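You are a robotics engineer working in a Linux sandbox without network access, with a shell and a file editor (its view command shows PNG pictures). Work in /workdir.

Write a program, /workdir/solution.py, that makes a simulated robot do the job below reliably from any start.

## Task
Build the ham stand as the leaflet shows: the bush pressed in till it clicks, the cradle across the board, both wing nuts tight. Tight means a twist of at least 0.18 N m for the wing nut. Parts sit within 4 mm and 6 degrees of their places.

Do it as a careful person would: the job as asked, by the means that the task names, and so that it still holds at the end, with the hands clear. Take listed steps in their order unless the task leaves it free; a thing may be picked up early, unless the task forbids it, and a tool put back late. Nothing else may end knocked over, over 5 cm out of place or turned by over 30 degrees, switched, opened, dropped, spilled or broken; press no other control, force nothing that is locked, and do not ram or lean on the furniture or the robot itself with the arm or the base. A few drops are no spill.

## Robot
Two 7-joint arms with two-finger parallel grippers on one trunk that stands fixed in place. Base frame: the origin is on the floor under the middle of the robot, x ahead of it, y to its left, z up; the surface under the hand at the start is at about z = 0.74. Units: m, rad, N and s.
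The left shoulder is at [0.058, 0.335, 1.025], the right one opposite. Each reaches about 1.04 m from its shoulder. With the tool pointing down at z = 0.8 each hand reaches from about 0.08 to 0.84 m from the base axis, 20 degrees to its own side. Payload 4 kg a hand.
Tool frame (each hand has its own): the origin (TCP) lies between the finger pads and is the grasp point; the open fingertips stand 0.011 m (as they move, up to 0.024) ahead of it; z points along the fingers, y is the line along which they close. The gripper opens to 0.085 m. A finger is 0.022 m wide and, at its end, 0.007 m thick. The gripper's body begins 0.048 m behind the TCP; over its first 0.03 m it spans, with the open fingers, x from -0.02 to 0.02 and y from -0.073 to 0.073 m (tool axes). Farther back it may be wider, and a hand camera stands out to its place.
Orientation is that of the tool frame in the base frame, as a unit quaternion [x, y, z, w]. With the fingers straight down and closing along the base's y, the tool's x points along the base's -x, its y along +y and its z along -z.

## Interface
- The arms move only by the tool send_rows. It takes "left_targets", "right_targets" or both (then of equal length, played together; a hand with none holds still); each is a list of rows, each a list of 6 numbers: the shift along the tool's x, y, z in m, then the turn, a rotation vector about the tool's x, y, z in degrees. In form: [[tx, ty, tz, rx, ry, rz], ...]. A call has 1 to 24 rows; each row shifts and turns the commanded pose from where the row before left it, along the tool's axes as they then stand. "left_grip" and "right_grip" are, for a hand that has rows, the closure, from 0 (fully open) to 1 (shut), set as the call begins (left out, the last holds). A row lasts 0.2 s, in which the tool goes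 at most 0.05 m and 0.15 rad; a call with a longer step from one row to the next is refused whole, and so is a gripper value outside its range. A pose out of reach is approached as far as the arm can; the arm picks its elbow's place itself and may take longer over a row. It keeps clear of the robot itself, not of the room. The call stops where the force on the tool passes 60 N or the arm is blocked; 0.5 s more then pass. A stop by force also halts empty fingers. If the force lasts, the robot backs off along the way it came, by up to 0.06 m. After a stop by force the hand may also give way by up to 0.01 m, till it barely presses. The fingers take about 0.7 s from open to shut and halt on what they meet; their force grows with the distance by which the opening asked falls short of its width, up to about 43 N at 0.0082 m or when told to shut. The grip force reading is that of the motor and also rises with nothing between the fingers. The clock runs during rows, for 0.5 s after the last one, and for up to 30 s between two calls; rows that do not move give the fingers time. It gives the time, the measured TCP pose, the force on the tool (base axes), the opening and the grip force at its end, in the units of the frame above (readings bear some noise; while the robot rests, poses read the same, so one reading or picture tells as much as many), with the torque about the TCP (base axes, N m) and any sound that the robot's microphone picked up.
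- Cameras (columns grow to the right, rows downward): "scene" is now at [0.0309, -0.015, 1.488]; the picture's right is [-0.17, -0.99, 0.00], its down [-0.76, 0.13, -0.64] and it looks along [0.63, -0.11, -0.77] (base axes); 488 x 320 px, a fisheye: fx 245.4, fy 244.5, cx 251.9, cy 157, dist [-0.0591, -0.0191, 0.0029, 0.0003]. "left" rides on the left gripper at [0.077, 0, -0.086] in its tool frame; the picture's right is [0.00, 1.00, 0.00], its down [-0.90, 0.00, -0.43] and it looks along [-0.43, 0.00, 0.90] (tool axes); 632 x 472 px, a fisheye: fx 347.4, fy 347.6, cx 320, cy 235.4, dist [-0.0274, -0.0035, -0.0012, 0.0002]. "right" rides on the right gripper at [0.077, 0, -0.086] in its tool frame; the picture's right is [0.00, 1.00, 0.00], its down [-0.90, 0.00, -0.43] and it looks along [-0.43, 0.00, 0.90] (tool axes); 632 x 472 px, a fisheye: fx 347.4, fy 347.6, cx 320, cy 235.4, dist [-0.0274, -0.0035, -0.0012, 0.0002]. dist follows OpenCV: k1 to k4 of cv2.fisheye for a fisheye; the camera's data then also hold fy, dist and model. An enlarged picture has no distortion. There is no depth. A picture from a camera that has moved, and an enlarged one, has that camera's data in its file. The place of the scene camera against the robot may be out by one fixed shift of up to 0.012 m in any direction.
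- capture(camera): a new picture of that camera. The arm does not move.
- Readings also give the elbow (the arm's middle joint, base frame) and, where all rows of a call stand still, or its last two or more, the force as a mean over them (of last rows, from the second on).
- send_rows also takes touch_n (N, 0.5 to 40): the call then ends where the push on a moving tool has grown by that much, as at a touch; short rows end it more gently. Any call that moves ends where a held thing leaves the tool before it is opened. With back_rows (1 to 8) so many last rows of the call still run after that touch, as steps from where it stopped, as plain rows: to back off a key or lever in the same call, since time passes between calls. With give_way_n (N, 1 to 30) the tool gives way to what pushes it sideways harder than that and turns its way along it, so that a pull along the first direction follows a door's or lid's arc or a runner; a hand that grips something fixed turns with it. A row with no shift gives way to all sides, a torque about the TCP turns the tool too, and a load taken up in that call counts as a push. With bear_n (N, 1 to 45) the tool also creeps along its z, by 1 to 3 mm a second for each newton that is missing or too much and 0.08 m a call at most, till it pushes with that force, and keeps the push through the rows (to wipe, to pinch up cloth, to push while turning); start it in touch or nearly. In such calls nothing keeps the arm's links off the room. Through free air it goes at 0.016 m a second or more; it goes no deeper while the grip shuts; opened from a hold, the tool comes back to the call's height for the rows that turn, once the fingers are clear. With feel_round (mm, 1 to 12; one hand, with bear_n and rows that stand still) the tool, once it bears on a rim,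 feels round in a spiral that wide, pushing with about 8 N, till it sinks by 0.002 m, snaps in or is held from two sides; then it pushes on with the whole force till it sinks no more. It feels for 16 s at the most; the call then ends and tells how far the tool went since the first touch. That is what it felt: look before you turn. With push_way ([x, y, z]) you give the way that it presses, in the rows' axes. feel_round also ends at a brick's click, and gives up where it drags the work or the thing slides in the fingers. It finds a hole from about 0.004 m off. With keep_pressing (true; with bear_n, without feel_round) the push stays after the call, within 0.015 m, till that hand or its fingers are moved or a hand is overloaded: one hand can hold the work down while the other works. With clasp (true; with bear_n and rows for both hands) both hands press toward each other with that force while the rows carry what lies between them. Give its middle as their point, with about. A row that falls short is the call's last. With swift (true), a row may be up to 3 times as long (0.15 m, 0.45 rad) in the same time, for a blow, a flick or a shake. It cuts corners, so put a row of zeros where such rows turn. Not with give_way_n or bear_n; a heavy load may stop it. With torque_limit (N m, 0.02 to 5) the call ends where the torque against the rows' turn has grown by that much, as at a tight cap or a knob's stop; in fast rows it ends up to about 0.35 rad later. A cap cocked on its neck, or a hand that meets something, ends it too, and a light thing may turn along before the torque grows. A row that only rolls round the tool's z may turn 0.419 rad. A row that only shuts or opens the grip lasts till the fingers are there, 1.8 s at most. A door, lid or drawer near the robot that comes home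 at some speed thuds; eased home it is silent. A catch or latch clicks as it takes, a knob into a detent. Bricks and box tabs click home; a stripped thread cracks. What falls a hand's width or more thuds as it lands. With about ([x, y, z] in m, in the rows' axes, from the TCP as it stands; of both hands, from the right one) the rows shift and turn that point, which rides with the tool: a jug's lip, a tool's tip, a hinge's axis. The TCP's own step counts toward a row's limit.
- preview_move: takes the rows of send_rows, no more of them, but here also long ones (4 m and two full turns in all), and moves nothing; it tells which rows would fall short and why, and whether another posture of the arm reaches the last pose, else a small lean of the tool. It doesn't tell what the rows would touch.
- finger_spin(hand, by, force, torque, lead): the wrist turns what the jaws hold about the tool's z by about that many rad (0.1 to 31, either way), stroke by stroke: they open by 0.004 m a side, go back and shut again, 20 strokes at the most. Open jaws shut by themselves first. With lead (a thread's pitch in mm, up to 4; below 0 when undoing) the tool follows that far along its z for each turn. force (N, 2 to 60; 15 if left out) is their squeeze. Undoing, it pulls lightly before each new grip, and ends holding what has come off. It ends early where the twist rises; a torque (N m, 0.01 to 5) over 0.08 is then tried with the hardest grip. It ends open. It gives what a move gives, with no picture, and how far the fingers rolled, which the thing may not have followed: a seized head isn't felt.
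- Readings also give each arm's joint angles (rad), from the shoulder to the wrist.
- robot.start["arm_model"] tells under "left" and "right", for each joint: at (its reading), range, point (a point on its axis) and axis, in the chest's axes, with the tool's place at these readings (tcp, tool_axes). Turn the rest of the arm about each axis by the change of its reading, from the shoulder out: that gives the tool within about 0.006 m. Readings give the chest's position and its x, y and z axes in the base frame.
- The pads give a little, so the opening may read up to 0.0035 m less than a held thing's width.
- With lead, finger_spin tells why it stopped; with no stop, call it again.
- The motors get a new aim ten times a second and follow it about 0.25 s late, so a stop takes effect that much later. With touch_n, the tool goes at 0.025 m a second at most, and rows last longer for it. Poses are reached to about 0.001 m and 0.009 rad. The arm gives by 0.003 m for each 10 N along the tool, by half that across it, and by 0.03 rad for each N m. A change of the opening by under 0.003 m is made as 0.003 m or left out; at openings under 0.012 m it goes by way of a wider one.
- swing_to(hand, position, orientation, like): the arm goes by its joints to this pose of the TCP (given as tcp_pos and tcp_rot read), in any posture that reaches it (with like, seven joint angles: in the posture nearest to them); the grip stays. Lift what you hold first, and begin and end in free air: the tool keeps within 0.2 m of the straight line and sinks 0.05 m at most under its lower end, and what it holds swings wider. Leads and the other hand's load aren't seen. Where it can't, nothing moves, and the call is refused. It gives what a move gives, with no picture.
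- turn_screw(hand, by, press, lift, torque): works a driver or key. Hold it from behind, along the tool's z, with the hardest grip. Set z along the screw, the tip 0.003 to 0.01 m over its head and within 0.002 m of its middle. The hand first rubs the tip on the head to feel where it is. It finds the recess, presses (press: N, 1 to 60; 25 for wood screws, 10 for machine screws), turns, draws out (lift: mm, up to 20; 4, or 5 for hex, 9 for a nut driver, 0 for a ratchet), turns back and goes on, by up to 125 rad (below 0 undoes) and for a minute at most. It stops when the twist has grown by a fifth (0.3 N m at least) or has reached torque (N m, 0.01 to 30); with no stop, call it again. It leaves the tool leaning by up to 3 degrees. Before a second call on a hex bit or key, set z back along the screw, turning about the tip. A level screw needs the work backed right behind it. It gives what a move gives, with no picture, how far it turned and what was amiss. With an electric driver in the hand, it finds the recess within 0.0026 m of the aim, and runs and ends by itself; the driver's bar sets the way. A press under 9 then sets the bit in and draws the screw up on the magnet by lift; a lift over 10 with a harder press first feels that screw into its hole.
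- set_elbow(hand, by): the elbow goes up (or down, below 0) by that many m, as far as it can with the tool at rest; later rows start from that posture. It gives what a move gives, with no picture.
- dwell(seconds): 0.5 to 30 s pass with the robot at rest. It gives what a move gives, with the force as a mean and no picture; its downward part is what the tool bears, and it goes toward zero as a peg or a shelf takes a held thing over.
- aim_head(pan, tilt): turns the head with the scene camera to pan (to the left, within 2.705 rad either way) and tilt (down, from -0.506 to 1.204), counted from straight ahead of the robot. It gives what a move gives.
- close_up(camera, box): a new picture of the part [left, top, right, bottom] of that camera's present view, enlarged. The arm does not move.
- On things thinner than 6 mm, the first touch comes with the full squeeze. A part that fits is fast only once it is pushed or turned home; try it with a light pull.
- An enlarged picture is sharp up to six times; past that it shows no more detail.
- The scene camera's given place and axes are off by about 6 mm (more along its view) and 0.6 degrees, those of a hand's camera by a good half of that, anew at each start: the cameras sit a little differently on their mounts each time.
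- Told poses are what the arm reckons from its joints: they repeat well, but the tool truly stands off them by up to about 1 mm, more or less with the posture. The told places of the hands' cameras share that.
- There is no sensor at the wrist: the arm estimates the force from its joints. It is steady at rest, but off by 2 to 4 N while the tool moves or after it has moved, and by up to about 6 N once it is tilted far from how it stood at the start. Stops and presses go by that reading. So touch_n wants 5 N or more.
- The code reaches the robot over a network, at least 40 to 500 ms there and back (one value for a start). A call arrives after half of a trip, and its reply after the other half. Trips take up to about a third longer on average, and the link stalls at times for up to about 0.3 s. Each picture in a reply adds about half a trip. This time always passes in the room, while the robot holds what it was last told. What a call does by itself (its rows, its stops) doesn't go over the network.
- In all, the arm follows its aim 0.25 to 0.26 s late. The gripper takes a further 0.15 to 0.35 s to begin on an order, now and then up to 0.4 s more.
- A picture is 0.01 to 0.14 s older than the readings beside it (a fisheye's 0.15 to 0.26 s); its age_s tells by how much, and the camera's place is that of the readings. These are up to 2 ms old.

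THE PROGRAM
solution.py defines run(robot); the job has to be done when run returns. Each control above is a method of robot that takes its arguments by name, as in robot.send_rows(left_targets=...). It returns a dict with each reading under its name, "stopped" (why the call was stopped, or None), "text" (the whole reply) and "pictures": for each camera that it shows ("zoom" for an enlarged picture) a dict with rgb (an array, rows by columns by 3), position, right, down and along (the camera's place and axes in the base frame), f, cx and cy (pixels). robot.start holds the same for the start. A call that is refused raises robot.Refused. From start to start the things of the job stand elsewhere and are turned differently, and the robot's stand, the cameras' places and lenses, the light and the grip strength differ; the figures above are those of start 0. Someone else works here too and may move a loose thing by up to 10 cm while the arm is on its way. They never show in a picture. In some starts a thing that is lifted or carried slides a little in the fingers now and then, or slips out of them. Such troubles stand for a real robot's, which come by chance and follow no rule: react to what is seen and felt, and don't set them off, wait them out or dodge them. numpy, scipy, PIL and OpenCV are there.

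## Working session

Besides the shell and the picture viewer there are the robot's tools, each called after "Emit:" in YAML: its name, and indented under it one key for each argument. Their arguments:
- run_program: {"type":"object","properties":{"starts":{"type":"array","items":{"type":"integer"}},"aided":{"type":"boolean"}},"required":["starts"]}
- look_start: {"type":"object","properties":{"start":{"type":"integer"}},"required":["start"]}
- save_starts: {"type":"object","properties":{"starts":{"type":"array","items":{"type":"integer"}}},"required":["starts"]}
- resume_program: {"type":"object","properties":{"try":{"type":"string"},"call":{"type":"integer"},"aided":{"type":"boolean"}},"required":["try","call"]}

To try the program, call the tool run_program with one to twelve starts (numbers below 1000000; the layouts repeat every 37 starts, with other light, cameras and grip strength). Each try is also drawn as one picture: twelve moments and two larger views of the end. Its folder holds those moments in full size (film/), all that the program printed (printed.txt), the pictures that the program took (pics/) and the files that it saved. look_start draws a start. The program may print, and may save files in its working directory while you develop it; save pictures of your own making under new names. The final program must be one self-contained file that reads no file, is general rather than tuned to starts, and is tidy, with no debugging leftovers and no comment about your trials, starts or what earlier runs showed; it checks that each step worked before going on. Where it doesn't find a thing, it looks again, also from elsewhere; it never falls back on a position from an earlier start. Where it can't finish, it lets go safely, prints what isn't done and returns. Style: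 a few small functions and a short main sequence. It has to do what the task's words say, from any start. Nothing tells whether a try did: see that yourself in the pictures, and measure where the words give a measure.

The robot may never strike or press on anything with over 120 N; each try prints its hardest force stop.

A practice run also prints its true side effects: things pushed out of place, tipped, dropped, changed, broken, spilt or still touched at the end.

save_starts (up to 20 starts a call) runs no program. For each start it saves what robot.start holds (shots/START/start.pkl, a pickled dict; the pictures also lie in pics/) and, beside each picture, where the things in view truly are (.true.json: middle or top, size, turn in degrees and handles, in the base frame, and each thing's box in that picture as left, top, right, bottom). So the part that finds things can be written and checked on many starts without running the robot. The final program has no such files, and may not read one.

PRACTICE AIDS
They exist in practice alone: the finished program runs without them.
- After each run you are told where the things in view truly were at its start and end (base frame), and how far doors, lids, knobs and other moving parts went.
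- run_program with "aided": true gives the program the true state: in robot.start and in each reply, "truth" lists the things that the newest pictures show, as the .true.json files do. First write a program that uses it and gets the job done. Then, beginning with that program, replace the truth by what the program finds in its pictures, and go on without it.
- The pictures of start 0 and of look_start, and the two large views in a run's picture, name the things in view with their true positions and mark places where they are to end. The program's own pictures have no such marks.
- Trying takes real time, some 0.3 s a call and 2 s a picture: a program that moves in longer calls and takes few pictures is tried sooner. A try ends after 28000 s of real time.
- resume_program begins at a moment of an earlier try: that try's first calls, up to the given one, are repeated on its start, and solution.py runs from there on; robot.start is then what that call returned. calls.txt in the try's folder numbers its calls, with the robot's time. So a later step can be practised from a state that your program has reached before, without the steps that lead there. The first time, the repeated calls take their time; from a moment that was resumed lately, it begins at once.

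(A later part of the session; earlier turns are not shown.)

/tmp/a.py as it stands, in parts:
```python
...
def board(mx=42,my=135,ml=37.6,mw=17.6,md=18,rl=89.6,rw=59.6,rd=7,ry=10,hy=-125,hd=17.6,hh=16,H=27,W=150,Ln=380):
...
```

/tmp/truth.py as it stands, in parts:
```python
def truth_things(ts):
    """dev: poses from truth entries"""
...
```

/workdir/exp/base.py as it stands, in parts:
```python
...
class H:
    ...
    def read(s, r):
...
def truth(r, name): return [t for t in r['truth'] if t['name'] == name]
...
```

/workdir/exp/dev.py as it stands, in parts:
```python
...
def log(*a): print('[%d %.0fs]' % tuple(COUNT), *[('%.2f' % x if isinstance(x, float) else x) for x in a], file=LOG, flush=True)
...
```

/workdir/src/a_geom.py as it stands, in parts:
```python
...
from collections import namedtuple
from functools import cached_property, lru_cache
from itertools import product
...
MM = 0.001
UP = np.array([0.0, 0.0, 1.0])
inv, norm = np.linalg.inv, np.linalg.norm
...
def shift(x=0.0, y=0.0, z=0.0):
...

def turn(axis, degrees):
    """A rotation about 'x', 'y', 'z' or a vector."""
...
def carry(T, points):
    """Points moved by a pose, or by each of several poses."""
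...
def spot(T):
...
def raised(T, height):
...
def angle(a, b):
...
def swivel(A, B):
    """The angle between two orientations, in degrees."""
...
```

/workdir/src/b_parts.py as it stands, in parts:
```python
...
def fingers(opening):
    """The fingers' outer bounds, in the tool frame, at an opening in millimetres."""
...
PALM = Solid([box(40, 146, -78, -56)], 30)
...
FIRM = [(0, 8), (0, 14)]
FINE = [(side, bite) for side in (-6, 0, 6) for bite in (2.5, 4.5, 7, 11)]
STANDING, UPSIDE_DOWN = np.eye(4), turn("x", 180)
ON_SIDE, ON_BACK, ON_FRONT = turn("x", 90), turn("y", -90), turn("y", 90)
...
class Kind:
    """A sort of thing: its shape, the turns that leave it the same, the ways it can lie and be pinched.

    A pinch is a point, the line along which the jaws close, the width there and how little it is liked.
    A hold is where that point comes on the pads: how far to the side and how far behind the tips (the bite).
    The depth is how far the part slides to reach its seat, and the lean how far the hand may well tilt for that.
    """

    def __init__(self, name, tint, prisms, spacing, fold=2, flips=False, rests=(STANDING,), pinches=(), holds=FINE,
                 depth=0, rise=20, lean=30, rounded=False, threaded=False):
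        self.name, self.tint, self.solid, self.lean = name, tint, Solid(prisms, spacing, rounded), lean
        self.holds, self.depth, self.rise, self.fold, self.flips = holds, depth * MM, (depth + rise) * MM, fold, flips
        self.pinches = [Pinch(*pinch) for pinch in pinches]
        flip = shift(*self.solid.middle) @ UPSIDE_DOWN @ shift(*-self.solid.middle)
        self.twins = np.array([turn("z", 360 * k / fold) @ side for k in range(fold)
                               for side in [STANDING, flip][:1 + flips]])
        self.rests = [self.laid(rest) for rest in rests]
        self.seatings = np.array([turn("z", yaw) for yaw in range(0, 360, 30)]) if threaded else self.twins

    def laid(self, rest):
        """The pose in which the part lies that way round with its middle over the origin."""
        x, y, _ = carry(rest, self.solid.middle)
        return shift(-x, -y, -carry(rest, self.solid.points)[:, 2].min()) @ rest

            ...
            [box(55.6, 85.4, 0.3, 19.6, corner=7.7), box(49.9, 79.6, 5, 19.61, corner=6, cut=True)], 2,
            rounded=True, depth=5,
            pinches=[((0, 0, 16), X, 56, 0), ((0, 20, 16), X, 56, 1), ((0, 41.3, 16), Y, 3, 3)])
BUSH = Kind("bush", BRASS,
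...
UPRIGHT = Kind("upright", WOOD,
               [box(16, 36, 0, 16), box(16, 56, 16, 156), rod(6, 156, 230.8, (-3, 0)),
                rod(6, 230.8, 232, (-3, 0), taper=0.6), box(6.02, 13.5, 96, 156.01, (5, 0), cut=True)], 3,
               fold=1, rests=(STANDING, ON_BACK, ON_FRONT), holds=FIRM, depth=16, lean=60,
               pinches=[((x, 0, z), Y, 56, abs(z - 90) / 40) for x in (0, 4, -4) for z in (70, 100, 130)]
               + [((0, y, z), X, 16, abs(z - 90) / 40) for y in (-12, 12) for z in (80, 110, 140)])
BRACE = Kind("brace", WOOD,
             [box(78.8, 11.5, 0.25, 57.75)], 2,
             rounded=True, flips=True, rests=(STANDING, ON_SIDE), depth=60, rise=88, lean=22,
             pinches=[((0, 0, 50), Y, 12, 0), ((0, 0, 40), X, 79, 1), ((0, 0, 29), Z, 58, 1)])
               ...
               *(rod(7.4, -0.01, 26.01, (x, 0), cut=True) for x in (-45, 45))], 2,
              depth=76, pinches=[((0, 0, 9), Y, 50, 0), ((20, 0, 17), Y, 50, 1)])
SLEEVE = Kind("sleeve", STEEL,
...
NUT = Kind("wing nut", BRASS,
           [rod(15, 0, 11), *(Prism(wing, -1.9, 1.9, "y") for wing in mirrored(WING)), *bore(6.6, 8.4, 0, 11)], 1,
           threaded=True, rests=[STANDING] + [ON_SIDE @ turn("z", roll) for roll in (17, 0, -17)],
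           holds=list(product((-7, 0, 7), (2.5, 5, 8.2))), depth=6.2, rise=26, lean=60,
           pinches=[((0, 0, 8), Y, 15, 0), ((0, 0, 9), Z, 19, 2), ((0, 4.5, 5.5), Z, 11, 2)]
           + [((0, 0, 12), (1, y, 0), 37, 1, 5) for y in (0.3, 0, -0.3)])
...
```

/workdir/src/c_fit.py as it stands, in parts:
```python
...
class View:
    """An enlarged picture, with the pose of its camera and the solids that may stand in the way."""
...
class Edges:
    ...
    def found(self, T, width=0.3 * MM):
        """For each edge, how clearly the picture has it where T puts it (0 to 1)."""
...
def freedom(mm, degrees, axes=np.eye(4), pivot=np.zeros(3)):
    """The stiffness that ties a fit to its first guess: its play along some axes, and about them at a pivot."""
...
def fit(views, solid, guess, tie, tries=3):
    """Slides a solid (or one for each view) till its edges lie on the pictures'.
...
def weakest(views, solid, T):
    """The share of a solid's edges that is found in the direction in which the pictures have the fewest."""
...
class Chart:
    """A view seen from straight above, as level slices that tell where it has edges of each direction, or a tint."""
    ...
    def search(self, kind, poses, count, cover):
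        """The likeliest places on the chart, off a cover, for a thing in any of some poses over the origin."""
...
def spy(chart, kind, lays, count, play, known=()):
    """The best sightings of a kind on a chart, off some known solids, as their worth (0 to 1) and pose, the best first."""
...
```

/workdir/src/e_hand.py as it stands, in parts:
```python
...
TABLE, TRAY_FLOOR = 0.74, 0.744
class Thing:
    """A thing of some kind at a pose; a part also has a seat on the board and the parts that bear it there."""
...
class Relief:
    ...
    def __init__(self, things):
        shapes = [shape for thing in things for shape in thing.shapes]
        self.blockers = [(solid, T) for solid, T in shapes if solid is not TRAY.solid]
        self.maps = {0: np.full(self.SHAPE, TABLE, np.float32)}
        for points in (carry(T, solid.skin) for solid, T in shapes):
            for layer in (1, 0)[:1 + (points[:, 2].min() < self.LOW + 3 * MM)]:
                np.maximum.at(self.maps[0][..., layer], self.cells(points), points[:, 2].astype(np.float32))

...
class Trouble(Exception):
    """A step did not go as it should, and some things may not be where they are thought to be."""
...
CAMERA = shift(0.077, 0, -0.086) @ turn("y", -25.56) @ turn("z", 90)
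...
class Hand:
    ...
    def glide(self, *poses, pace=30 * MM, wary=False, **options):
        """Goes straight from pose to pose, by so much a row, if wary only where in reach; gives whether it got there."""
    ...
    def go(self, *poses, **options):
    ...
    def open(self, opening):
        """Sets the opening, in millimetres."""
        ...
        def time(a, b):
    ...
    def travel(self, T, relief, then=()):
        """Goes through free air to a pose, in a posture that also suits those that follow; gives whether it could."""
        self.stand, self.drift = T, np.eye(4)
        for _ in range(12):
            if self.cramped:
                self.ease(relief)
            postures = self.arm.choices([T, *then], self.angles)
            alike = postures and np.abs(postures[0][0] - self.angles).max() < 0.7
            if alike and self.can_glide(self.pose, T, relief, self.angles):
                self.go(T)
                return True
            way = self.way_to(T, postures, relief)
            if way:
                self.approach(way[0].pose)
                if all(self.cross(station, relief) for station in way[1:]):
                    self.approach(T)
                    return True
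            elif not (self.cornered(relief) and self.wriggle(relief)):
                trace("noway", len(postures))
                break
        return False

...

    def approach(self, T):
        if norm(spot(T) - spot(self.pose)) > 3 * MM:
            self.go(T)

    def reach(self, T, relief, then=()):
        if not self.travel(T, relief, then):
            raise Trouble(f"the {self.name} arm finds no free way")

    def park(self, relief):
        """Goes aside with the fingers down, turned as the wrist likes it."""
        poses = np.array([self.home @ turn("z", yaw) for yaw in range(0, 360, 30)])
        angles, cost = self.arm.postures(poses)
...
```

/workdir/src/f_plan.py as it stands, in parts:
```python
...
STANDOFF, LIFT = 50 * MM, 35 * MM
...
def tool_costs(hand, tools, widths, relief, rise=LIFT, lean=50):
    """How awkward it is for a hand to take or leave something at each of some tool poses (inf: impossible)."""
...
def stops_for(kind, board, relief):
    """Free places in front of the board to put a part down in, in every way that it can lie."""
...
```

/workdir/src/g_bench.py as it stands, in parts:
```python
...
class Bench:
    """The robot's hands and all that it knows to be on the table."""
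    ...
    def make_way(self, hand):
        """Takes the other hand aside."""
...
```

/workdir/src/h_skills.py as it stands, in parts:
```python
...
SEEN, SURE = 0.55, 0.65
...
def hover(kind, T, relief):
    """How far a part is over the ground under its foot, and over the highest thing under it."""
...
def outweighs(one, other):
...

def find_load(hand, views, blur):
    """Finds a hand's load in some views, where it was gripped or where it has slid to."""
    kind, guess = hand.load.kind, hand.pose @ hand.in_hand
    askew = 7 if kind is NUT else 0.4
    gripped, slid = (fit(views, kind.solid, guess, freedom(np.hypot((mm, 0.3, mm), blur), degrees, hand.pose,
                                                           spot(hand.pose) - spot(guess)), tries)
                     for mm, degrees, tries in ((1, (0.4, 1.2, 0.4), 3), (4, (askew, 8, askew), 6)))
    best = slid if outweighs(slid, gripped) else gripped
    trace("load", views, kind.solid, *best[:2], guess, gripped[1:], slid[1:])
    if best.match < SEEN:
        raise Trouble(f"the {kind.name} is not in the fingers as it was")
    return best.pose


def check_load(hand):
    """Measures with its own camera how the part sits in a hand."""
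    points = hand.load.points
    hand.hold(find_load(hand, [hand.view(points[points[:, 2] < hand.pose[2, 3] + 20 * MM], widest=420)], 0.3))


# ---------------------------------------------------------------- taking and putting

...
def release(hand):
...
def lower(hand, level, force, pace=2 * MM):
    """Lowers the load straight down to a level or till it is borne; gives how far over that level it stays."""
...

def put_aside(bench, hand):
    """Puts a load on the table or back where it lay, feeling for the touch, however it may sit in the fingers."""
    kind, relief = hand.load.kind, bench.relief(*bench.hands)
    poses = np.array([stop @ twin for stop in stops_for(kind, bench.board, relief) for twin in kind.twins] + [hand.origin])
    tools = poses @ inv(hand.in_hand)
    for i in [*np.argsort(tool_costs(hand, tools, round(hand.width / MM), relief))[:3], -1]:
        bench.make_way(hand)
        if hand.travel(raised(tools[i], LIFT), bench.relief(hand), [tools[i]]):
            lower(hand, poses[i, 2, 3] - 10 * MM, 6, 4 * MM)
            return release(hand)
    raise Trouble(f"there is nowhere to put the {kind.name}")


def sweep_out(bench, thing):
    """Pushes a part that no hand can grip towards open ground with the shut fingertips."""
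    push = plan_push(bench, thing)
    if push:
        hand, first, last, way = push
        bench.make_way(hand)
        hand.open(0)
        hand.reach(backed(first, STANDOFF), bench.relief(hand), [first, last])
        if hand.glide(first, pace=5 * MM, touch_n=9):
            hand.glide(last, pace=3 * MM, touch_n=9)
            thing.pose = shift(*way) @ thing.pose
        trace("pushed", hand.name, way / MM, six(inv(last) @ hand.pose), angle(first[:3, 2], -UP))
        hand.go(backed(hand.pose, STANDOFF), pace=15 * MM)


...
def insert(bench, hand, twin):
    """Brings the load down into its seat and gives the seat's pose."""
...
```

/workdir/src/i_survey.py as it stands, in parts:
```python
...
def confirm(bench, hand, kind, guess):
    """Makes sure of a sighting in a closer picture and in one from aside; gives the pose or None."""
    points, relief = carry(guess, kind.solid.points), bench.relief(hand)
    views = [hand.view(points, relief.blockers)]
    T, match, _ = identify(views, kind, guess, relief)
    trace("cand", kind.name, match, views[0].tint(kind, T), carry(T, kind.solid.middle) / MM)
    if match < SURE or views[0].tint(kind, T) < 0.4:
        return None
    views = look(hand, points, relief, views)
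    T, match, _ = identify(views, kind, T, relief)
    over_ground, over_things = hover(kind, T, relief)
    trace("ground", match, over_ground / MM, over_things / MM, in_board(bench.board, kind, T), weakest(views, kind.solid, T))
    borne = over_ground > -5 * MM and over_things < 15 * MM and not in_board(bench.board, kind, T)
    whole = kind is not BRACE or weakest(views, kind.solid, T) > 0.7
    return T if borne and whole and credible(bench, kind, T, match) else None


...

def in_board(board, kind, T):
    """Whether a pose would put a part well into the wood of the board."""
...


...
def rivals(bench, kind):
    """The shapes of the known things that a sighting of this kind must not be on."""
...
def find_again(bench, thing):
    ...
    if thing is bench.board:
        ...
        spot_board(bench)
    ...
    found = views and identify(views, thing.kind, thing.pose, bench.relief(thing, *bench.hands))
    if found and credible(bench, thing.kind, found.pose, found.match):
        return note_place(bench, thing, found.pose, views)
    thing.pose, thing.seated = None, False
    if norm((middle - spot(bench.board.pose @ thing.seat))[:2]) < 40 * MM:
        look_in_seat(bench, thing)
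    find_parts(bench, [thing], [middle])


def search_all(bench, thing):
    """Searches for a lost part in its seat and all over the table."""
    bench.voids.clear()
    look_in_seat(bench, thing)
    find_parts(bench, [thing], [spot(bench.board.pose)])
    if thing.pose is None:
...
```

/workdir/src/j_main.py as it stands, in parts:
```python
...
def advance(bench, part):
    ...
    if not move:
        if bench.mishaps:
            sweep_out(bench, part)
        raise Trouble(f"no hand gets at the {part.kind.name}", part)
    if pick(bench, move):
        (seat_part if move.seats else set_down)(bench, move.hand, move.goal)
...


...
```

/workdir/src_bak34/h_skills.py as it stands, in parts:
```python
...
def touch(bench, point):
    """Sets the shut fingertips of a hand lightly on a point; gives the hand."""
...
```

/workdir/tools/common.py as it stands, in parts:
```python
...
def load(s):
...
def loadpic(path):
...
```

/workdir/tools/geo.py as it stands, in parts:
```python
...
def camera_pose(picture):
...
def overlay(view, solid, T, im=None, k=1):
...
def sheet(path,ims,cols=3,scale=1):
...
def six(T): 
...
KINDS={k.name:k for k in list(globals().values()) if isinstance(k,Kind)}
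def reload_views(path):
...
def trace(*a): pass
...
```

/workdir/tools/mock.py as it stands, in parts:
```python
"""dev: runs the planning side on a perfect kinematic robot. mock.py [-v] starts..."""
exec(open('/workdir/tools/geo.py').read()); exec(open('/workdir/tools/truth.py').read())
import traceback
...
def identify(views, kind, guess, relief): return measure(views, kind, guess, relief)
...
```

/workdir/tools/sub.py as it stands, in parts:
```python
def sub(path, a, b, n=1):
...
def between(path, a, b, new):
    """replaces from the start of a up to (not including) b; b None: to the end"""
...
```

View /workdir/view/a.png

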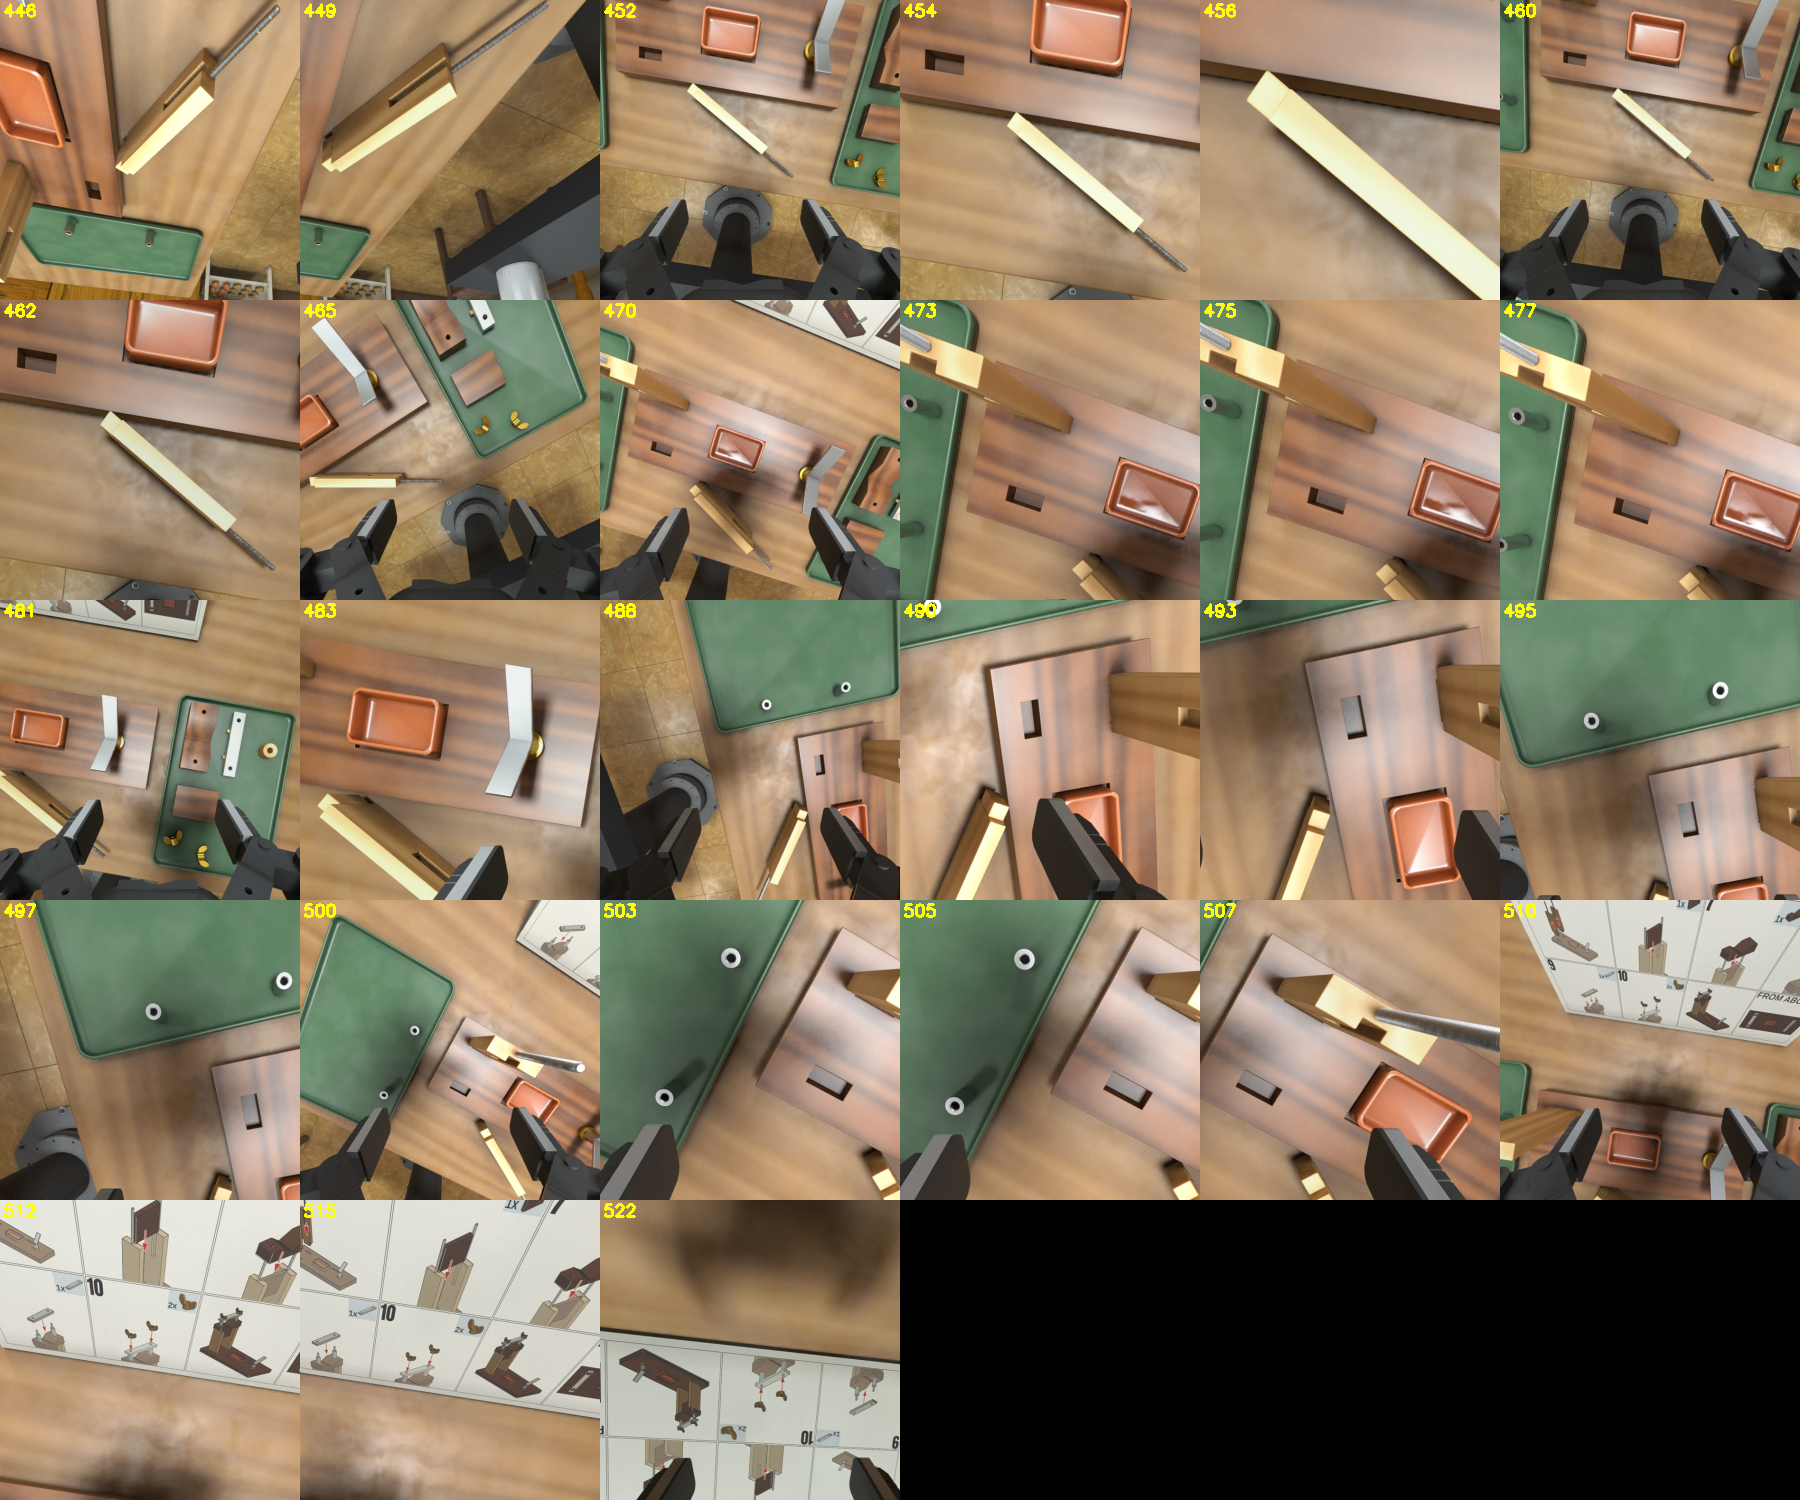

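```bash
cd /workdir; python3 - <<'E'
import sys; sys.path.insert(0,'tools')
from sub import sub, between
# A/B: guarded descent
between('src/e_hand.py','    def approach(self, T):','    def reach(self',
'''    def approach(self, T):
        """Glides to a pose. A load may have slid, so with one it comes down by feel, and backs off from a touch."""
        start = self.pose
        if self.load and T[2, 3] < start[2, 3] - 3 * MM:
            if not self.glide(T, touch_n=15):
                self.glide(start)
                raise Trouble(f"the {self.load.kind.name} was held up on its way down")
        elif norm(spot(T) - spot(start)) > 3 * MM or swivel(T, start) > 2:
            self.go(T)

''')
sub('src/e_hand.py','''                self.go(T)
                return True
            way''','''                self.approach(T)
                return True
            way''')
between('src/h_skills.py','def find_load(hand','def check_load',
'''def find_load(hand, views, blur):
    """Finds a hand's load in some views, where it was gripped or where it has slid to; an upright may slide far."""
    kind, guess = hand.load.kind, hand.pose @ hand.in_hand
    askew = 7 if kind is NUT else 0.4

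    def fitted(T, mm, degrees, tries):
        play = np.hypot((mm, 0.3, mm), blur)
        return fit(views, kind.solid, T, freedom(play, degrees, hand.pose, spot(hand.pose) - spot(T)), tries)

    best = fitted(guess, 1, (0.4, 1.2, 0.4), 3)
    for drops in [(0,), (15, 30, 45, 60)][:1 + (kind is UPRIGHT)]:
        slid = max((fitted(guess @ shift(z=-drop * MM), 4, (askew, 8, askew), 6) for drop in drops),
                   key=lambda found: found.evidence)
        best = slid if outweighs(slid, best) else best
    trace("load", views, kind.solid, *best[:2], guess)
    if best.match < SEEN:
        raise Trouble(f"the {kind.name} is not in the fingers as it was")
    return best.pose


''')
E
cat > /tmp/t_load.py <<'E'
exec(open('/workdir/tools/geo.py').read())
import re
files=[]
for f in sorted(glob.glob('/workdir/runs/0[3-7]*/log.txt')):
    for l in open(f):
        m=re.search(r'(v\d+) load upright',l)
        if m: files.append(f.replace('log.txt',m.group(1)+'.pkl'))
files=files[int(sys.argv[1])::int(sys.argv[2])]
rng=np.random.default_rng(1)
class H: pass
for f in files:
    try: d,vs=reload_views(f)
    except Exception as e: continue
    own=len(vs)==1
    if own: P=d['views'][0]['blockers'][0][1]
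    else: P=[T for n,T in d['views'][0]['blockers'] if n=='BODY'][0]
    out=[]
    for drop in (0,rng.uniform(10,30),rng.uniform(30,60)):
        h=H(); h.pose=P; h.load=Thing(UPRIGHT); g=d['T']@shift(z=drop*MM)
        if drop: g=P@turn('y',rng.normal(0,4))@inv(P)@g
        h.in_hand=inv(P)@g; t0=time.time()
        try:
            T=find_load(h,vs,0.3 if own else 1.8); e=six(inv(d['T'])@T); out.append('%2.0f: %5.1f %4.1f'%(drop,e[2],norm(e[:2])))
        except Trouble: out.append('%2.0f: LOST      '%drop)
    print(f[14:],len(vs),'m %.2f'%d['match'],'tilt %3.0f'%angle(d['T'][:3,2],UP),' | '.join(out),'%.1fs'%(time.time()-t0),flush=True)
E
(timeout 500 python3 /tmp/t_load.py 0 4 > /tmp/l0.txt 2>&1 &  timeout 500 python3 /tmp/t_load.py 1 4 > /tmp/l1.txt 2>&1; wait); cat /tmp/l0.txt /tmp/l1.txt
```

```text
030_start5/v082.pkl 1 m 0.73 tilt   1  0:  -1.0  3.6 | 20:  -1.5  3.9 | 59:  -1.4  3.9 1.1s
030_start9/v105.pkl 1 m 0.84 tilt   0  0:  -0.2  1.2 | 16:  -0.2  1.2 | 43:  -0.3  1.3 1.1s
032_start5/v094.pkl 1 m 0.78 tilt   5  0:  -0.9  0.6 | 21:  -1.4  0.9 | 31:  -1.5  0.9 1.2s
032_start9/v125.pkl 2 m 0.82 tilt   0  0:   0.0  0.0 | 17:   0.1  0.0 | 54:   0.1  0.0 2.1s
033_start0/v092.pkl 1 m 0.87 tilt   0  0:  -0.0  0.1 | 13:   0.1  0.1 | 42:  -0.1  0.1 1.1s
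033_start0/v104.pkl 2 m 0.93 tilt   0  0:  -0.0  0.0 | 25:  -0.0  0.0 | 38:   0.0  0.1 2.0s
033_start4/v153.pkl 1 m 1.00 tilt   0  0:   0.1  0.0 | 29:  -0.4  0.1 | 52:  -0.2  0.1 1.0s
033_start4/v165.pkl 2 m 0.92 tilt   0  0:  -0.1  0.2 | 13:   0.0  0.0 | 59:  -0.2  0.2 2.1s
033_start6/v139.pkl 1 m 0.86 tilt   2  0:  -0.0  0.0 | 22:  -0.4  0.1 | 53:  -0.4  0.1 1.0s
034_start1/v091.pkl 1 m 0.97 tilt   1  0:  -0.0  0.1 | 11:   0.0  0.1 | 46:  -0.2  0.1 1.0s
034_start1/v103.pkl 2 m 0.94 tilt   1  0:   0.0  0.0 | 23:  -0.1  0.1 | 56:  -0.0  0.1 2.1s
034_start1/v109.pkl 2 m 0.94 tilt   1  0:  -0.0  0.0 | 27:  -0.0  0.0 | 45:  -0.0  0.0 2.1s
034_start2/v097.pkl 1 m 0.91 tilt   0  0:   0.3  0.5 | 13:   0.9  1.7 | 55:   0.8  1.5 1.0s
034_start7/v095.pkl 1 m 0.92 tilt   0  0:  -0.0  0.0 | 14:   0.1  0.0 | 54:  -0.1  0.0 1.0s
034_start7/v107.pkl 2 m 0.94 tilt   0  0:  -0.0  0.0 | 27:   0.0  0.0 | 56:   0.0  0.0 2.0s
038_start10/v125.pkl 1 m 0.95 tilt   2  0:  -0.4  0.3 | 15:  -0.8  0.7 | 30:  -0.9  0.8 1.0s
038_start11/v104.pkl 1 m 0.83 tilt   0  0:  -0.2  0.1 | 27:  -0.7  0.2 | 38:  -0.4  0.1 1.1s
038_start12/v094.pkl 2 m 0.88 tilt   0  0:   0.0  0.0 | 26:   0.0  0.1 | 59:   0.0  0.0 2.1s
039_start13/v088.pkl 1 m 0.91 tilt   0  0:  -0.1  0.0 | 28:  -0.1  0.1 | 43:  -0.1  0.1 1.1s
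039_start13/v110.pkl 1 m 0.95 tilt   0  0:  -0.0  0.0 | 23:  -0.1  0.0 | 58:   0.0  0.1 1.0s
039_start14/v093.pkl 1 m 0.92 tilt   0  0:  -0.2  0.1 | 23:  -0.1  0.0 | 37:  -0.2  0.1 1.1s
039_start15/v138.pkl 2 m 0.77 tilt   0  0:   0.1  0.1 | 27:   0.0  0.1 | 32:   0.0  0.1 2.1s
040_start16/v101.pkl 1 m 0.94 tilt  90  0:   0.0  0.1 | 18:   0.0  0.1 | 40:   0.0  0.1 1.1s
040_start16/v134.pkl 1 m 0.96 tilt   0  0:   0.0  0.0 | 18:   0.4  4.5 | 30:   0.2  4.5 1.0s
040_start17/v089.pkl 2 m 0.84 tilt   0  0:   0.0  0.1 | 12:   0.0  0.1 | 49:  -0.0  0.1 2.0s
040_start18/v078.pkl 1 m 0.84 tilt   1  0:  -0.1  0.1 | 23:  -0.3  0.1 | 43:  -0.3  0.1 1.1s
040_start18/v090.pkl 2 m 0.89 tilt   0  0:   0.0  0.1 | 26:   0.0  0.1 | 40:   0.1  0.1 1.9s
041_start19/v088.pkl 1 m 0.95 tilt   0  0:   0.0  0.1 | 30:   0.1  0.2 | 37:  -0.7  1.0 0.9s
041_start44/v100.pkl 1 m 0.82 tilt   1  0:  -0.3  0.1 | 15:   0.3  0.1 | 53:  -0.6  0.2 1.0s
041_start49/v091.pkl 2 m 0.83 tilt   0  0:   0.0  0.0 | 18:   0.0  0.1 | 43:   0.0  0.0 1.9s
043_start20/v081.pkl 1 m 0.86 tilt   1  0:  -0.0  0.1 | 22:   0.0  0.0 | 55:  -0.1  0.1 1.0s
043_start20/v093.pkl 2 m 0.91 tilt   0  0:   0.0  0.0 | 19:   0.1  0.1 | 41:   0.1  0.0 2.1s
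043_start21/v112.pkl 1 m 0.86 tilt   0  0:  -0.2  0.1 | 16:  -0.2  0.1 | 39:  -0.3  0.1 1.1s
047_start21/v094.pkl 2 m 0.85 tilt   0  0:  -0.0  0.0 | 29:  -0.0  0.0 | 53:  -0.0  0.0 2.0s
047_start57/v080.pkl 1 m 0.89 tilt   1  0:  -0.3  0.2 | 22:  -0.5  0.3 | 58:  -0.3  0.2 1.0s
047_start57/v092.pkl 2 m 0.91 tilt   1  0:   0.1  0.1 | 12:   0.1  0.1 | 45:   0.1  0.1 2.0s
047_start58/v142.pkl 1 m 0.96 tilt   0  0:  -0.1  0.0 | 20:  -0.2  0.1 | 54:  -0.1  0.1 1.0s
030_start5/v087.pkl 1 m 0.99 tilt   0  0:  -0.2  0.1 | 20:  -0.0  0.1 | 59:  -0.4  0.8 1.0s
032_start5/v083.pkl 1 m 0.90 tilt   0  0:  -0.2  0.1 | 16:  -0.5  0.2 | 43:  -0.2  0.1 1.1s
032_start5/v105.pkl 1 m 0.97 tilt   0  0:  -0.2  0.1 | 21:  -0.7  0.1 | 31:  -0.7  0.1 1.1s
032_start9/v132.pkl 1 m 0.92 tilt   0  0:  -0.4  0.1 | 17:   0.9  0.3 | 54:  -0.8  0.3 1.1s
033_start0/v093.pkl 2 m 0.83 tilt   0  0:  -0.0  0.0 | 13:   0.0  0.0 | 42:   0.0  0.0 2.1s
033_start4/v115.pkl 1 m 0.91 tilt   0  0:   0.1  0.2 | 25:   0.1  0.3 | 38:   0.1  0.3 1.1s
033_start4/v154.pkl 2 m 0.82 tilt   0  0:  -0.0  0.0 | 29:  -0.1  0.1 | 52:  -0.0  0.1 2.0s
033_start6/v120.pkl 1 m 0.83 tilt   0  0:  -0.2  0.1 | 13:   0.1  0.0 | 59:  -0.3  0.1 1.1s
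033_start6/v142.pkl 1 m 0.97 tilt   0  0:  -0.0  0.1 | 22:   0.2  4.4 | 53:   0.2  4.3 0.7s
034_start1/v092.pkl 2 m 0.86 tilt   0  0:   0.0  0.1 | 11:   0.0  0.0 | 46:   0.0  0.1 2.0s
034_start1/v105.pkl 1 m 0.99 tilt   0  0:   0.0  0.0 | 23:   0.1  3.4 | 56:   0.1  3.4 1.0s
034_start2/v086.pkl 1 m 0.89 tilt   0  0:  -0.0  0.1 | 27:  -0.1  0.1 | 45:   0.0  0.1 1.0s
034_start2/v098.pkl 2 m 0.92 tilt   0  0:  -0.0  0.0 | 13:   0.0  0.0 | 55:   0.0  0.0 2.0s
034_start7/v096.pkl 2 m 0.82 tilt   0  0:   0.0  0.1 | 14:   0.0  0.1 | 54:   0.1  0.1 2.0s
038_start10/v114.pkl 1 m 0.89 tilt   1  0:  -0.2  0.1 | 27:  -0.2  0.2 | 56:  -0.0  0.1 1.0s
038_start10/v126.pkl 2 m 0.78 tilt   1  0:   0.0  0.1 | 15:  -0.0  0.0 | 30:   0.0  0.1 2.1s
038_start11/v107.pkl 1 m 0.96 tilt   0  0:   0.1  0.2 | 27:  12.9  7.9 | 38:  -0.1  0.0 1.0s
038_start12/v101.pkl 1 m 0.82 tilt   0  0:  -0.1  0.1 | 26:  -0.6  0.2 | 59:  -0.2  0.1 1.0s
039_start13/v091.pkl 1 m 0.92 tilt   0  0:   0.1  0.3 | 28:   0.3  0.6 | 43:   0.1  0.5 1.0s
039_start13/v111.pkl 2 m 0.92 tilt   1  0:  -0.0  0.1 | 23:  -0.0  0.2 | 58:  -0.0  0.2 2.0s
039_start14/v096.pkl 1 m 0.98 tilt   0  0:  -0.0  0.1 | 23:   0.2  3.3 | 37:   0.1  0.0 1.0s
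039_start15/v145.pkl 1 m 0.91 tilt   0  0:  -0.1  0.1 | 27:  -0.2  0.1 | 32:  -0.1  0.1 1.1s
040_start16/v106.pkl 1 m 0.82 tilt   0  0:  -0.1  0.0 | 18:   4.8  0.0 | 40:  -0.2  0.1 1.1s
040_start16/v135.pkl 2 m 0.90 tilt   0  0:   0.0  0.0 | 18:  -0.0  0.0 | 30:   0.0  0.0 2.0s
040_start17/v096.pkl 1 m 0.85 tilt   0  0:  -0.1  0.1 | 12:  -0.0  0.0 | 49:  -0.1  0.1 1.0s
040_start18/v079.pkl 2 m 0.84 tilt   0  0:  -0.0  0.0 | 23:  -0.0  0.0 | 43:  -0.0  0.0 1.9s
041_start19/v077.pkl 1 m 0.87 tilt   0  0:  -0.0  0.0 | 26:   0.1  0.1 | 40:   0.1  0.0 1.0s
041_start19/v089.pkl 2 m 0.83 tilt   0  0:  -0.1  0.0 | 30:  -0.1  0.1 | 37:  -0.0  0.0 2.0s
041_start44/v103.pkl 1 m 0.91 tilt   0  0:   0.0  0.0 | 15:   0.1  0.4 | 53:   0.5  0.9 0.9s
041_start49/v098.pkl 1 m 0.81 tilt   0  0:  -0.1  0.1 | 18:  -0.5  0.2 | 43:  -0.2  0.1 1.0s
043_start20/v082.pkl 2 m 0.82 tilt   1  0:   0.0  0.0 | 22:   0.0  0.0 | 55:   0.1  0.1 1.9s
043_start21/v101.pkl 1 m 0.88 tilt   0  0:  -0.2  0.1 | 19:  -0.5  0.2 | 41:  -0.4  0.2 1.0s
043_start21/v115.pkl 1 m 0.93 tilt   0  0:   0.1  0.1 | 16:   0.4  0.2 | 39:   0.1  0.1 1.0s
047_start21/v101.pkl 1 m 0.88 tilt   0  0:  -0.1  0.1 | 29:  -0.2  0.1 | 53:  -0.3  0.1 1.0s
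047_start57/v081.pkl 2 m 0.79 tilt   1  0:   0.0  0.0 | 22:   0.0  0.0 | 58:   0.0  0.0 2.0s
047_start58/v131.pkl 1 m 0.89 tilt   1  0:   0.1  0.1 | 12:   0.2  0.2 | 45:  -0.8  0.5 1.0s
047_start58/v143.pkl 2 m 0.85 tilt   0  0:  -0.0  0.1 | 20:  -0.0  0.1 | 54:  -0.0  0.1 1.9s
```

```bash
cd /workdir; python3 - <<'E'
import sys; sys.path.insert(0,'tools')
from sub import sub, between
sub('src/b_parts.py','''    The depth is how far the part slides to reach its seat, and the lean how far the hand may well tilt for that.
''','''    The depth is how far the part slides to reach its seat, and the lean how far the hand may well tilt for that.
    Odd rests are those that only a fall leaves it in.
''')
sub('src/b_parts.py','''rests=(STANDING,), pinches=(), holds=FINE,
                 depth=0, rise=20, lean=30, rounded=False, threaded=False):''','''rests=(STANDING,), odd_rests=(), pinches=(),
                 holds=FINE, depth=0, rise=20, lean=30, rounded=False, threaded=False):''')
sub('src/b_parts.py','''        self.rests = [self.laid(rest) for rest in rests]
''','''        self.rests, self.odd_rests = ([self.laid(rest) for rest in some] for some in (rests, odd_rests))
''')
sub('src/b_parts.py','''    def laid(self, rest):''','''    def admit_odd_rests(self):
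        self.rests, self.odd_rests = self.rests + self.odd_rests, []

    def laid(self, rest):''')
sub('src/b_parts.py','''            rounded=True, depth=5,
''','''            rounded=True, odd_rests=(UPSIDE_DOWN, ON_SIDE), depth=5,
''')
sub('src/b_parts.py','''               fold=1, rests=(STANDING, ON_BACK, ON_FRONT), holds=FIRM, depth=16, lean=60,
''','''               fold=1, rests=(STANDING, ON_BACK, ON_FRONT), odd_rests=(ON_SIDE, inv(ON_SIDE)), holds=FIRM, depth=16, lean=60,
''')
sub('src/b_parts.py','''              depth=76, pinches=[((0, 0, 9), Y, 50, 0), ((20, 0, 17), Y, 50, 1)])''','''              odd_rests=(UPSIDE_DOWN, ON_SIDE, ON_BACK), depth=76,
              pinches=[((0, 0, 9), Y, 50, 0), ((20, 0, 17), Y, 50, 1), ((40, 0, 13), Y, 50, 5), ((40, 12, 13), Z, 26, 5)])''')
# put aside
between('src/h_skills.py','def put_aside(','def sweep_out',
'''def put_aside(bench, hand):
    """Puts a load on the table or back where it lay, feeling for the touch, however it may sit in the fingers."""
    kind, relief = hand.load.kind, bench.relief(*bench.hands)
    with suppress(Trouble):
        check_load(hand)
    poses = np.array([stop @ twin for stop in stops_for(kind, bench.board, relief) for twin in kind.twins] + [hand.origin])
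    tools = poses @ inv(hand.in_hand)
    costs = tool_costs(hand, tools, round(hand.width / MM), relief)
    for i, height in product([*np.argsort(costs)[:3], -1], (2 * LIFT, LIFT)):
        bench.make_way(hand)
        if hand.travel(raised(tools[i], height), bench.relief(hand), [tools[i]]):
            lower(hand, poses[i, 2, 3] - 10 * MM, 6, 4 * MM)
            return release(hand)
    raise Trouble(f"there is nowhere to put the {kind.name}")


''')
sub('src/a_geom.py','from functools','from contextlib import suppress\nfrom functools')
# phantoms
between('src/i_survey.py','    whole = kind is not BRACE','def in_board',
'''    return T if borne and credible(bench, kind, T, match, views) else None


def credible(bench, kind, T, match, views):
    """Whether a sighting matches well enough, in all directions; it takes more where the hands have come to nothing."""
    misses = sum(norm(carry(T, kind.solid.middle) - void) < 8 * MM for void in bench.voids)
    return match > SURE + 0.1 * min(misses, 2) and weakest(views, kind.solid, T) > (0.7 if kind is BRACE else 0.4)


''')
sub('src/i_survey.py','credible(bench, thing.kind, found.pose, found.match):','credible(bench, thing.kind, found.pose, found.match, views):')
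sub('src/i_survey.py','''    thing.pose, thing.seated = None, False
''','''    thing.pose, thing.seated = None, False
    thing.kind.admit_odd_rests()
''')
sub('src/i_survey.py','''    bench.voids.clear()
''','''    bench.voids.clear()
    thing.kind.admit_odd_rests()
''')
sub('src/j_main.py','''        if bench.mishaps:
            sweep_out(bench, part)
''','''        if bench.mishaps:
            bench.voids.append(part.middle)
            sweep_out(bench, part)
''')
E
cat > /tmp/t_weak.py <<'E'
exec(open('/workdir/tools/geo.py').read())
import re,collections
D=collections.defaultdict(list)
for f in sorted(glob.glob('/workdir/runs/0[4-7]*/log.txt')):
    for l in open(f):
        m=re.search(r'(v\d+) (measure|seated) ',l)
        if not m: continue
        p=f.replace('log.txt',m.group(1)+'.pkl')
        try: d,vs=reload_views(p)
        except Exception: continue
        if d['match']<0.65 or len(vs)<2: continue
        D[d['kind']].append((round(float(weakest(vs,KINDS[d['kind']].solid,d['T'])),2),round(float(d['match']),2),p[14:-4],d['tag'][0]))
for k in D: print(k,len(D[k]),sorted(D[k])[:7])
E
timeout 550 python3 /tmp/t_weak.py
```

```text
upright 150 [(0.47, 0.78, '047_start58/v141', 'm'), (0.55, 0.74, '041_start44/v022', 'm'), (0.56, 0.66, '043_start20/v091', 'm'), (0.56, 0.79, '047_start57/v014', 'm'), (0.58, 0.72, '041_start49/v022', 'm'), (0.59, 0.73, '040_start17/v087', 'm'), (0.59, 0.77, '043_start21/v114', 'm')]
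sleeve 69 [(0.62, 0.82, '041_start44/v125', 's'), (0.66, 0.8, '040_start18/v116', 'm'), (0.66, 0.83, '041_start44/v130', 's'), (0.67, 0.74, '040_start18/v025', 'm'), (0.75, 0.8, '040_start16/v029', 'm'), (0.77, 0.83, '041_start19/v104', 'm'), (0.77, 0.83, '047_start58/v164', 's')]
saddle 36 [(0.78, 0.78, '040_start18/v107', 'm'), (0.81, 0.89, '040_start18/v101', 'm'), (0.82, 0.85, '041_start44/v120', 's'), (0.82, 0.89, '043_start20/v109', 's'), (0.83, 0.87, '040_start18/v112', 's'), (0.83, 0.88, '047_start57/v108', 's'), (0.84, 0.9, '040_start17/v116', 's')]
cradle 44 [(0.57, 0.81, '043_start20/v036', 'm'), (0.58, 0.71, '040_start17/v037', 'm'), (0.66, 0.72, '047_start58/v039', 'm'), (0.7, 0.81, '047_start58/v249', 'm'), (0.75, 0.82, '043_start21/v282', 'm'), (0.76, 0.85, '047_start21/v211', 'm'), (0.76, 0.86, '040_start17/v179', 'm')]
bar 35 [(0.74, 0.88, '040_start18/v127', 'm'), (0.75, 0.81, '043_start20/v038', 'm'), (0.77, 0.88, '040_start18/v129', 'm'), (0.83, 0.93, '041_start19/v114', 'm'), (0.85, 0.86, '043_start21/v037', 'm'), (0.85, 0.88, '047_start57/v119', 'm'), (0.85, 0.9, '041_start19/v116', 'm')]
dish 46 [(0.58, 0.76, '047_start21/v041', 'm'), (0.62, 0.8, '041_start44/v072', 'm'), (0.63, 0.81, '040_start17/v177', 'm'), (0.63, 0.84, '047_start21/v209', 'm'), (0.63, 0.88, '041_start19/v176', 'm'), (0.64, 0.76, '041_start49/v070', 'm'), (0.64, 0.81, '040_start18/v196', 'm')]
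brace 58 [(0.06, 0.68, '043_start21/v126', 'm'), (0.07, 0.79, '047_start58/v024', 'm'), (0.08, 0.78, '047_start58/v025', 'm'), (0.09, 0.79, '047_start58/v029', 'm'), (0.1, 0.68, '040_start17/v025', 'm'), (0.13, 0.79, '043_start21/v025', 'm'), (0.13, 0.79, '047_start58/v030', 'm')]
bush 35 [(0.85, 0.95, '040_start17/v068', 'm'), (0.86, 0.92, '040_start17/v046', 'm'), (0.88, 0.92, '040_start18/v042', 'm'), (0.89, 0.92, '041_start49/v042', 'm'), (0.89, 0.94, '040_start16/v043', 'm'), (0.9, 0.9, '047_start58/v097', 'm'), (0.9, 0.94, '040_start16/v075', 's')]
wing nut 212 [(0.6, 0.75, '047_start21/v170', 'm'), (0.62, 0.77, '041_start49/v142', 'm'), (0.65, 0.71, '047_start58/v087', 'm'), (0.67, 0.66, '041_start49/v063', 'm'), (0.67, 0.76, '043_start21/v075', 'm'), (0.68, 0.76, '047_start21/v055', 'm'), (0.69, 0.7, '043_start20/v188', 'm')]
holder 1 [(0.82, 0.93, '041_start49/v069', 'm')]
```

```bash
cd /workdir; cat > /tmp/t_side.py <<'E'
exec(open('/workdir/tools/geo.py').read()); exec(open('/workdir/tools/truth.py').read())
st,ts=load(34)
class R: Refused=KeyError
r=R(); r.start=st; bench=Bench(r); bench.stocked=True
for k,p in truth_things(ts): [t for t in bench.things if t.kind is k and t.pose is None][0].pose=p
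for p in bench.parts[:4]: p.pose=bench.board.pose@p.seat; p.seated=True
bench.parts[2].pose=bench.parts[2].pose
bench.parts[4].pose=None
x,y=spot(bench.board.pose)[:2]; print(x,y)
UPRIGHT.admit_odd_rests()
def V(n):
    p=loadpic('/workdir/runs/062_start34/pics/%03d_zoom.png'%n); p.setdefault('f',p.get('fx')); P=camera_pose(p); T=P@inv(CAMERA)
    return View(p,P,[(fingers(85),T),(PALM,T)]+bench.relief(*bench.hands).blockers)
kind=UPRIGHT; ims=[]
for wide,pair,c in ((452,(452,460),(x-.15,y)),(510,(512,515),(x+.19,y))):
    view=V(wide); t0=time.time(); chart=Chart(view,np.r_[c,TABLE],0.27,1.2*MM)
    lays=[raised(poses,h*MM) for poses in kind.lays(np.clip(0.4/kind.solid.size,3,15)) for h in (6,27)]
    S=spy(chart,kind,lays,6,3,rivals(bench,kind)); print('spy %.0fs'%(time.time()-t0))
    for worth,g in S[:4]:
        vs=[V(n) for n in pair]; rel=bench.relief(*bench.hands); t0=time.time()
        T,m,_=identify(vs,kind,g,rel)
        print(wide,'worth %.2f'%worth,'match %.2f'%m,'weakest %.2f'%weakest(vs,kind.solid,T),carry(T,kind.solid.middle),T[2,:3],np.array(hover(kind,T,rel))/MM,'%.0fs'%(time.time()-t0))
        ims.append(overlay(vs[1],kind.solid,T))
sheet('/workdir/view/a.png',ims,4,0.6)
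E
timeout 550 python3 /tmp/t_side.py
```

```text
0.675 0.07
spy 20s
452 worth 0.92 match 0.88 weakest 0.79 [0.53  0.034 0.768] [ 0.001  1.    -0.   ] [-0.22  -0.234] 6s
452 worth 0.82 match 0.86 weakest 0.79 [0.53  0.034 0.768] [ 0.001  1.    -0.   ] [-0.173 -0.186] 6s
452 worth 0.80 match 0.88 weakest 0.79 [0.53  0.034 0.768] [ 0.001  1.    -0.   ] [-0.217 -0.232] 7s
452 worth 0.75 match 0.85 weakest 0.64 [0.565 0.096 0.761] [ 0.001 -1.    -0.   ] [-6.74  -7.963] 5s
spy 24s
510 worth 0.60 match 0.56 weakest 0.56 [0.913 0.078 0.78 ] [-1.  0. -0.] [32.119 32.118] 9s
510 worth 0.56 match 0.48 weakest 0.37 [0.923 0.076 0.748] [-1. -0. -0.] [0.061 0.058] 9s
510 worth 0.54 match 0.44 weakest 0.19 [ 0.924 -0.007  0.748] [-1. -0.  0.] [0.046 0.044] 9s
510 worth 0.54 match 0.28 weakest 0.22 [0.867 0.038 0.856] [-0.  0.  1.] [0.036 0.034] 4s
```

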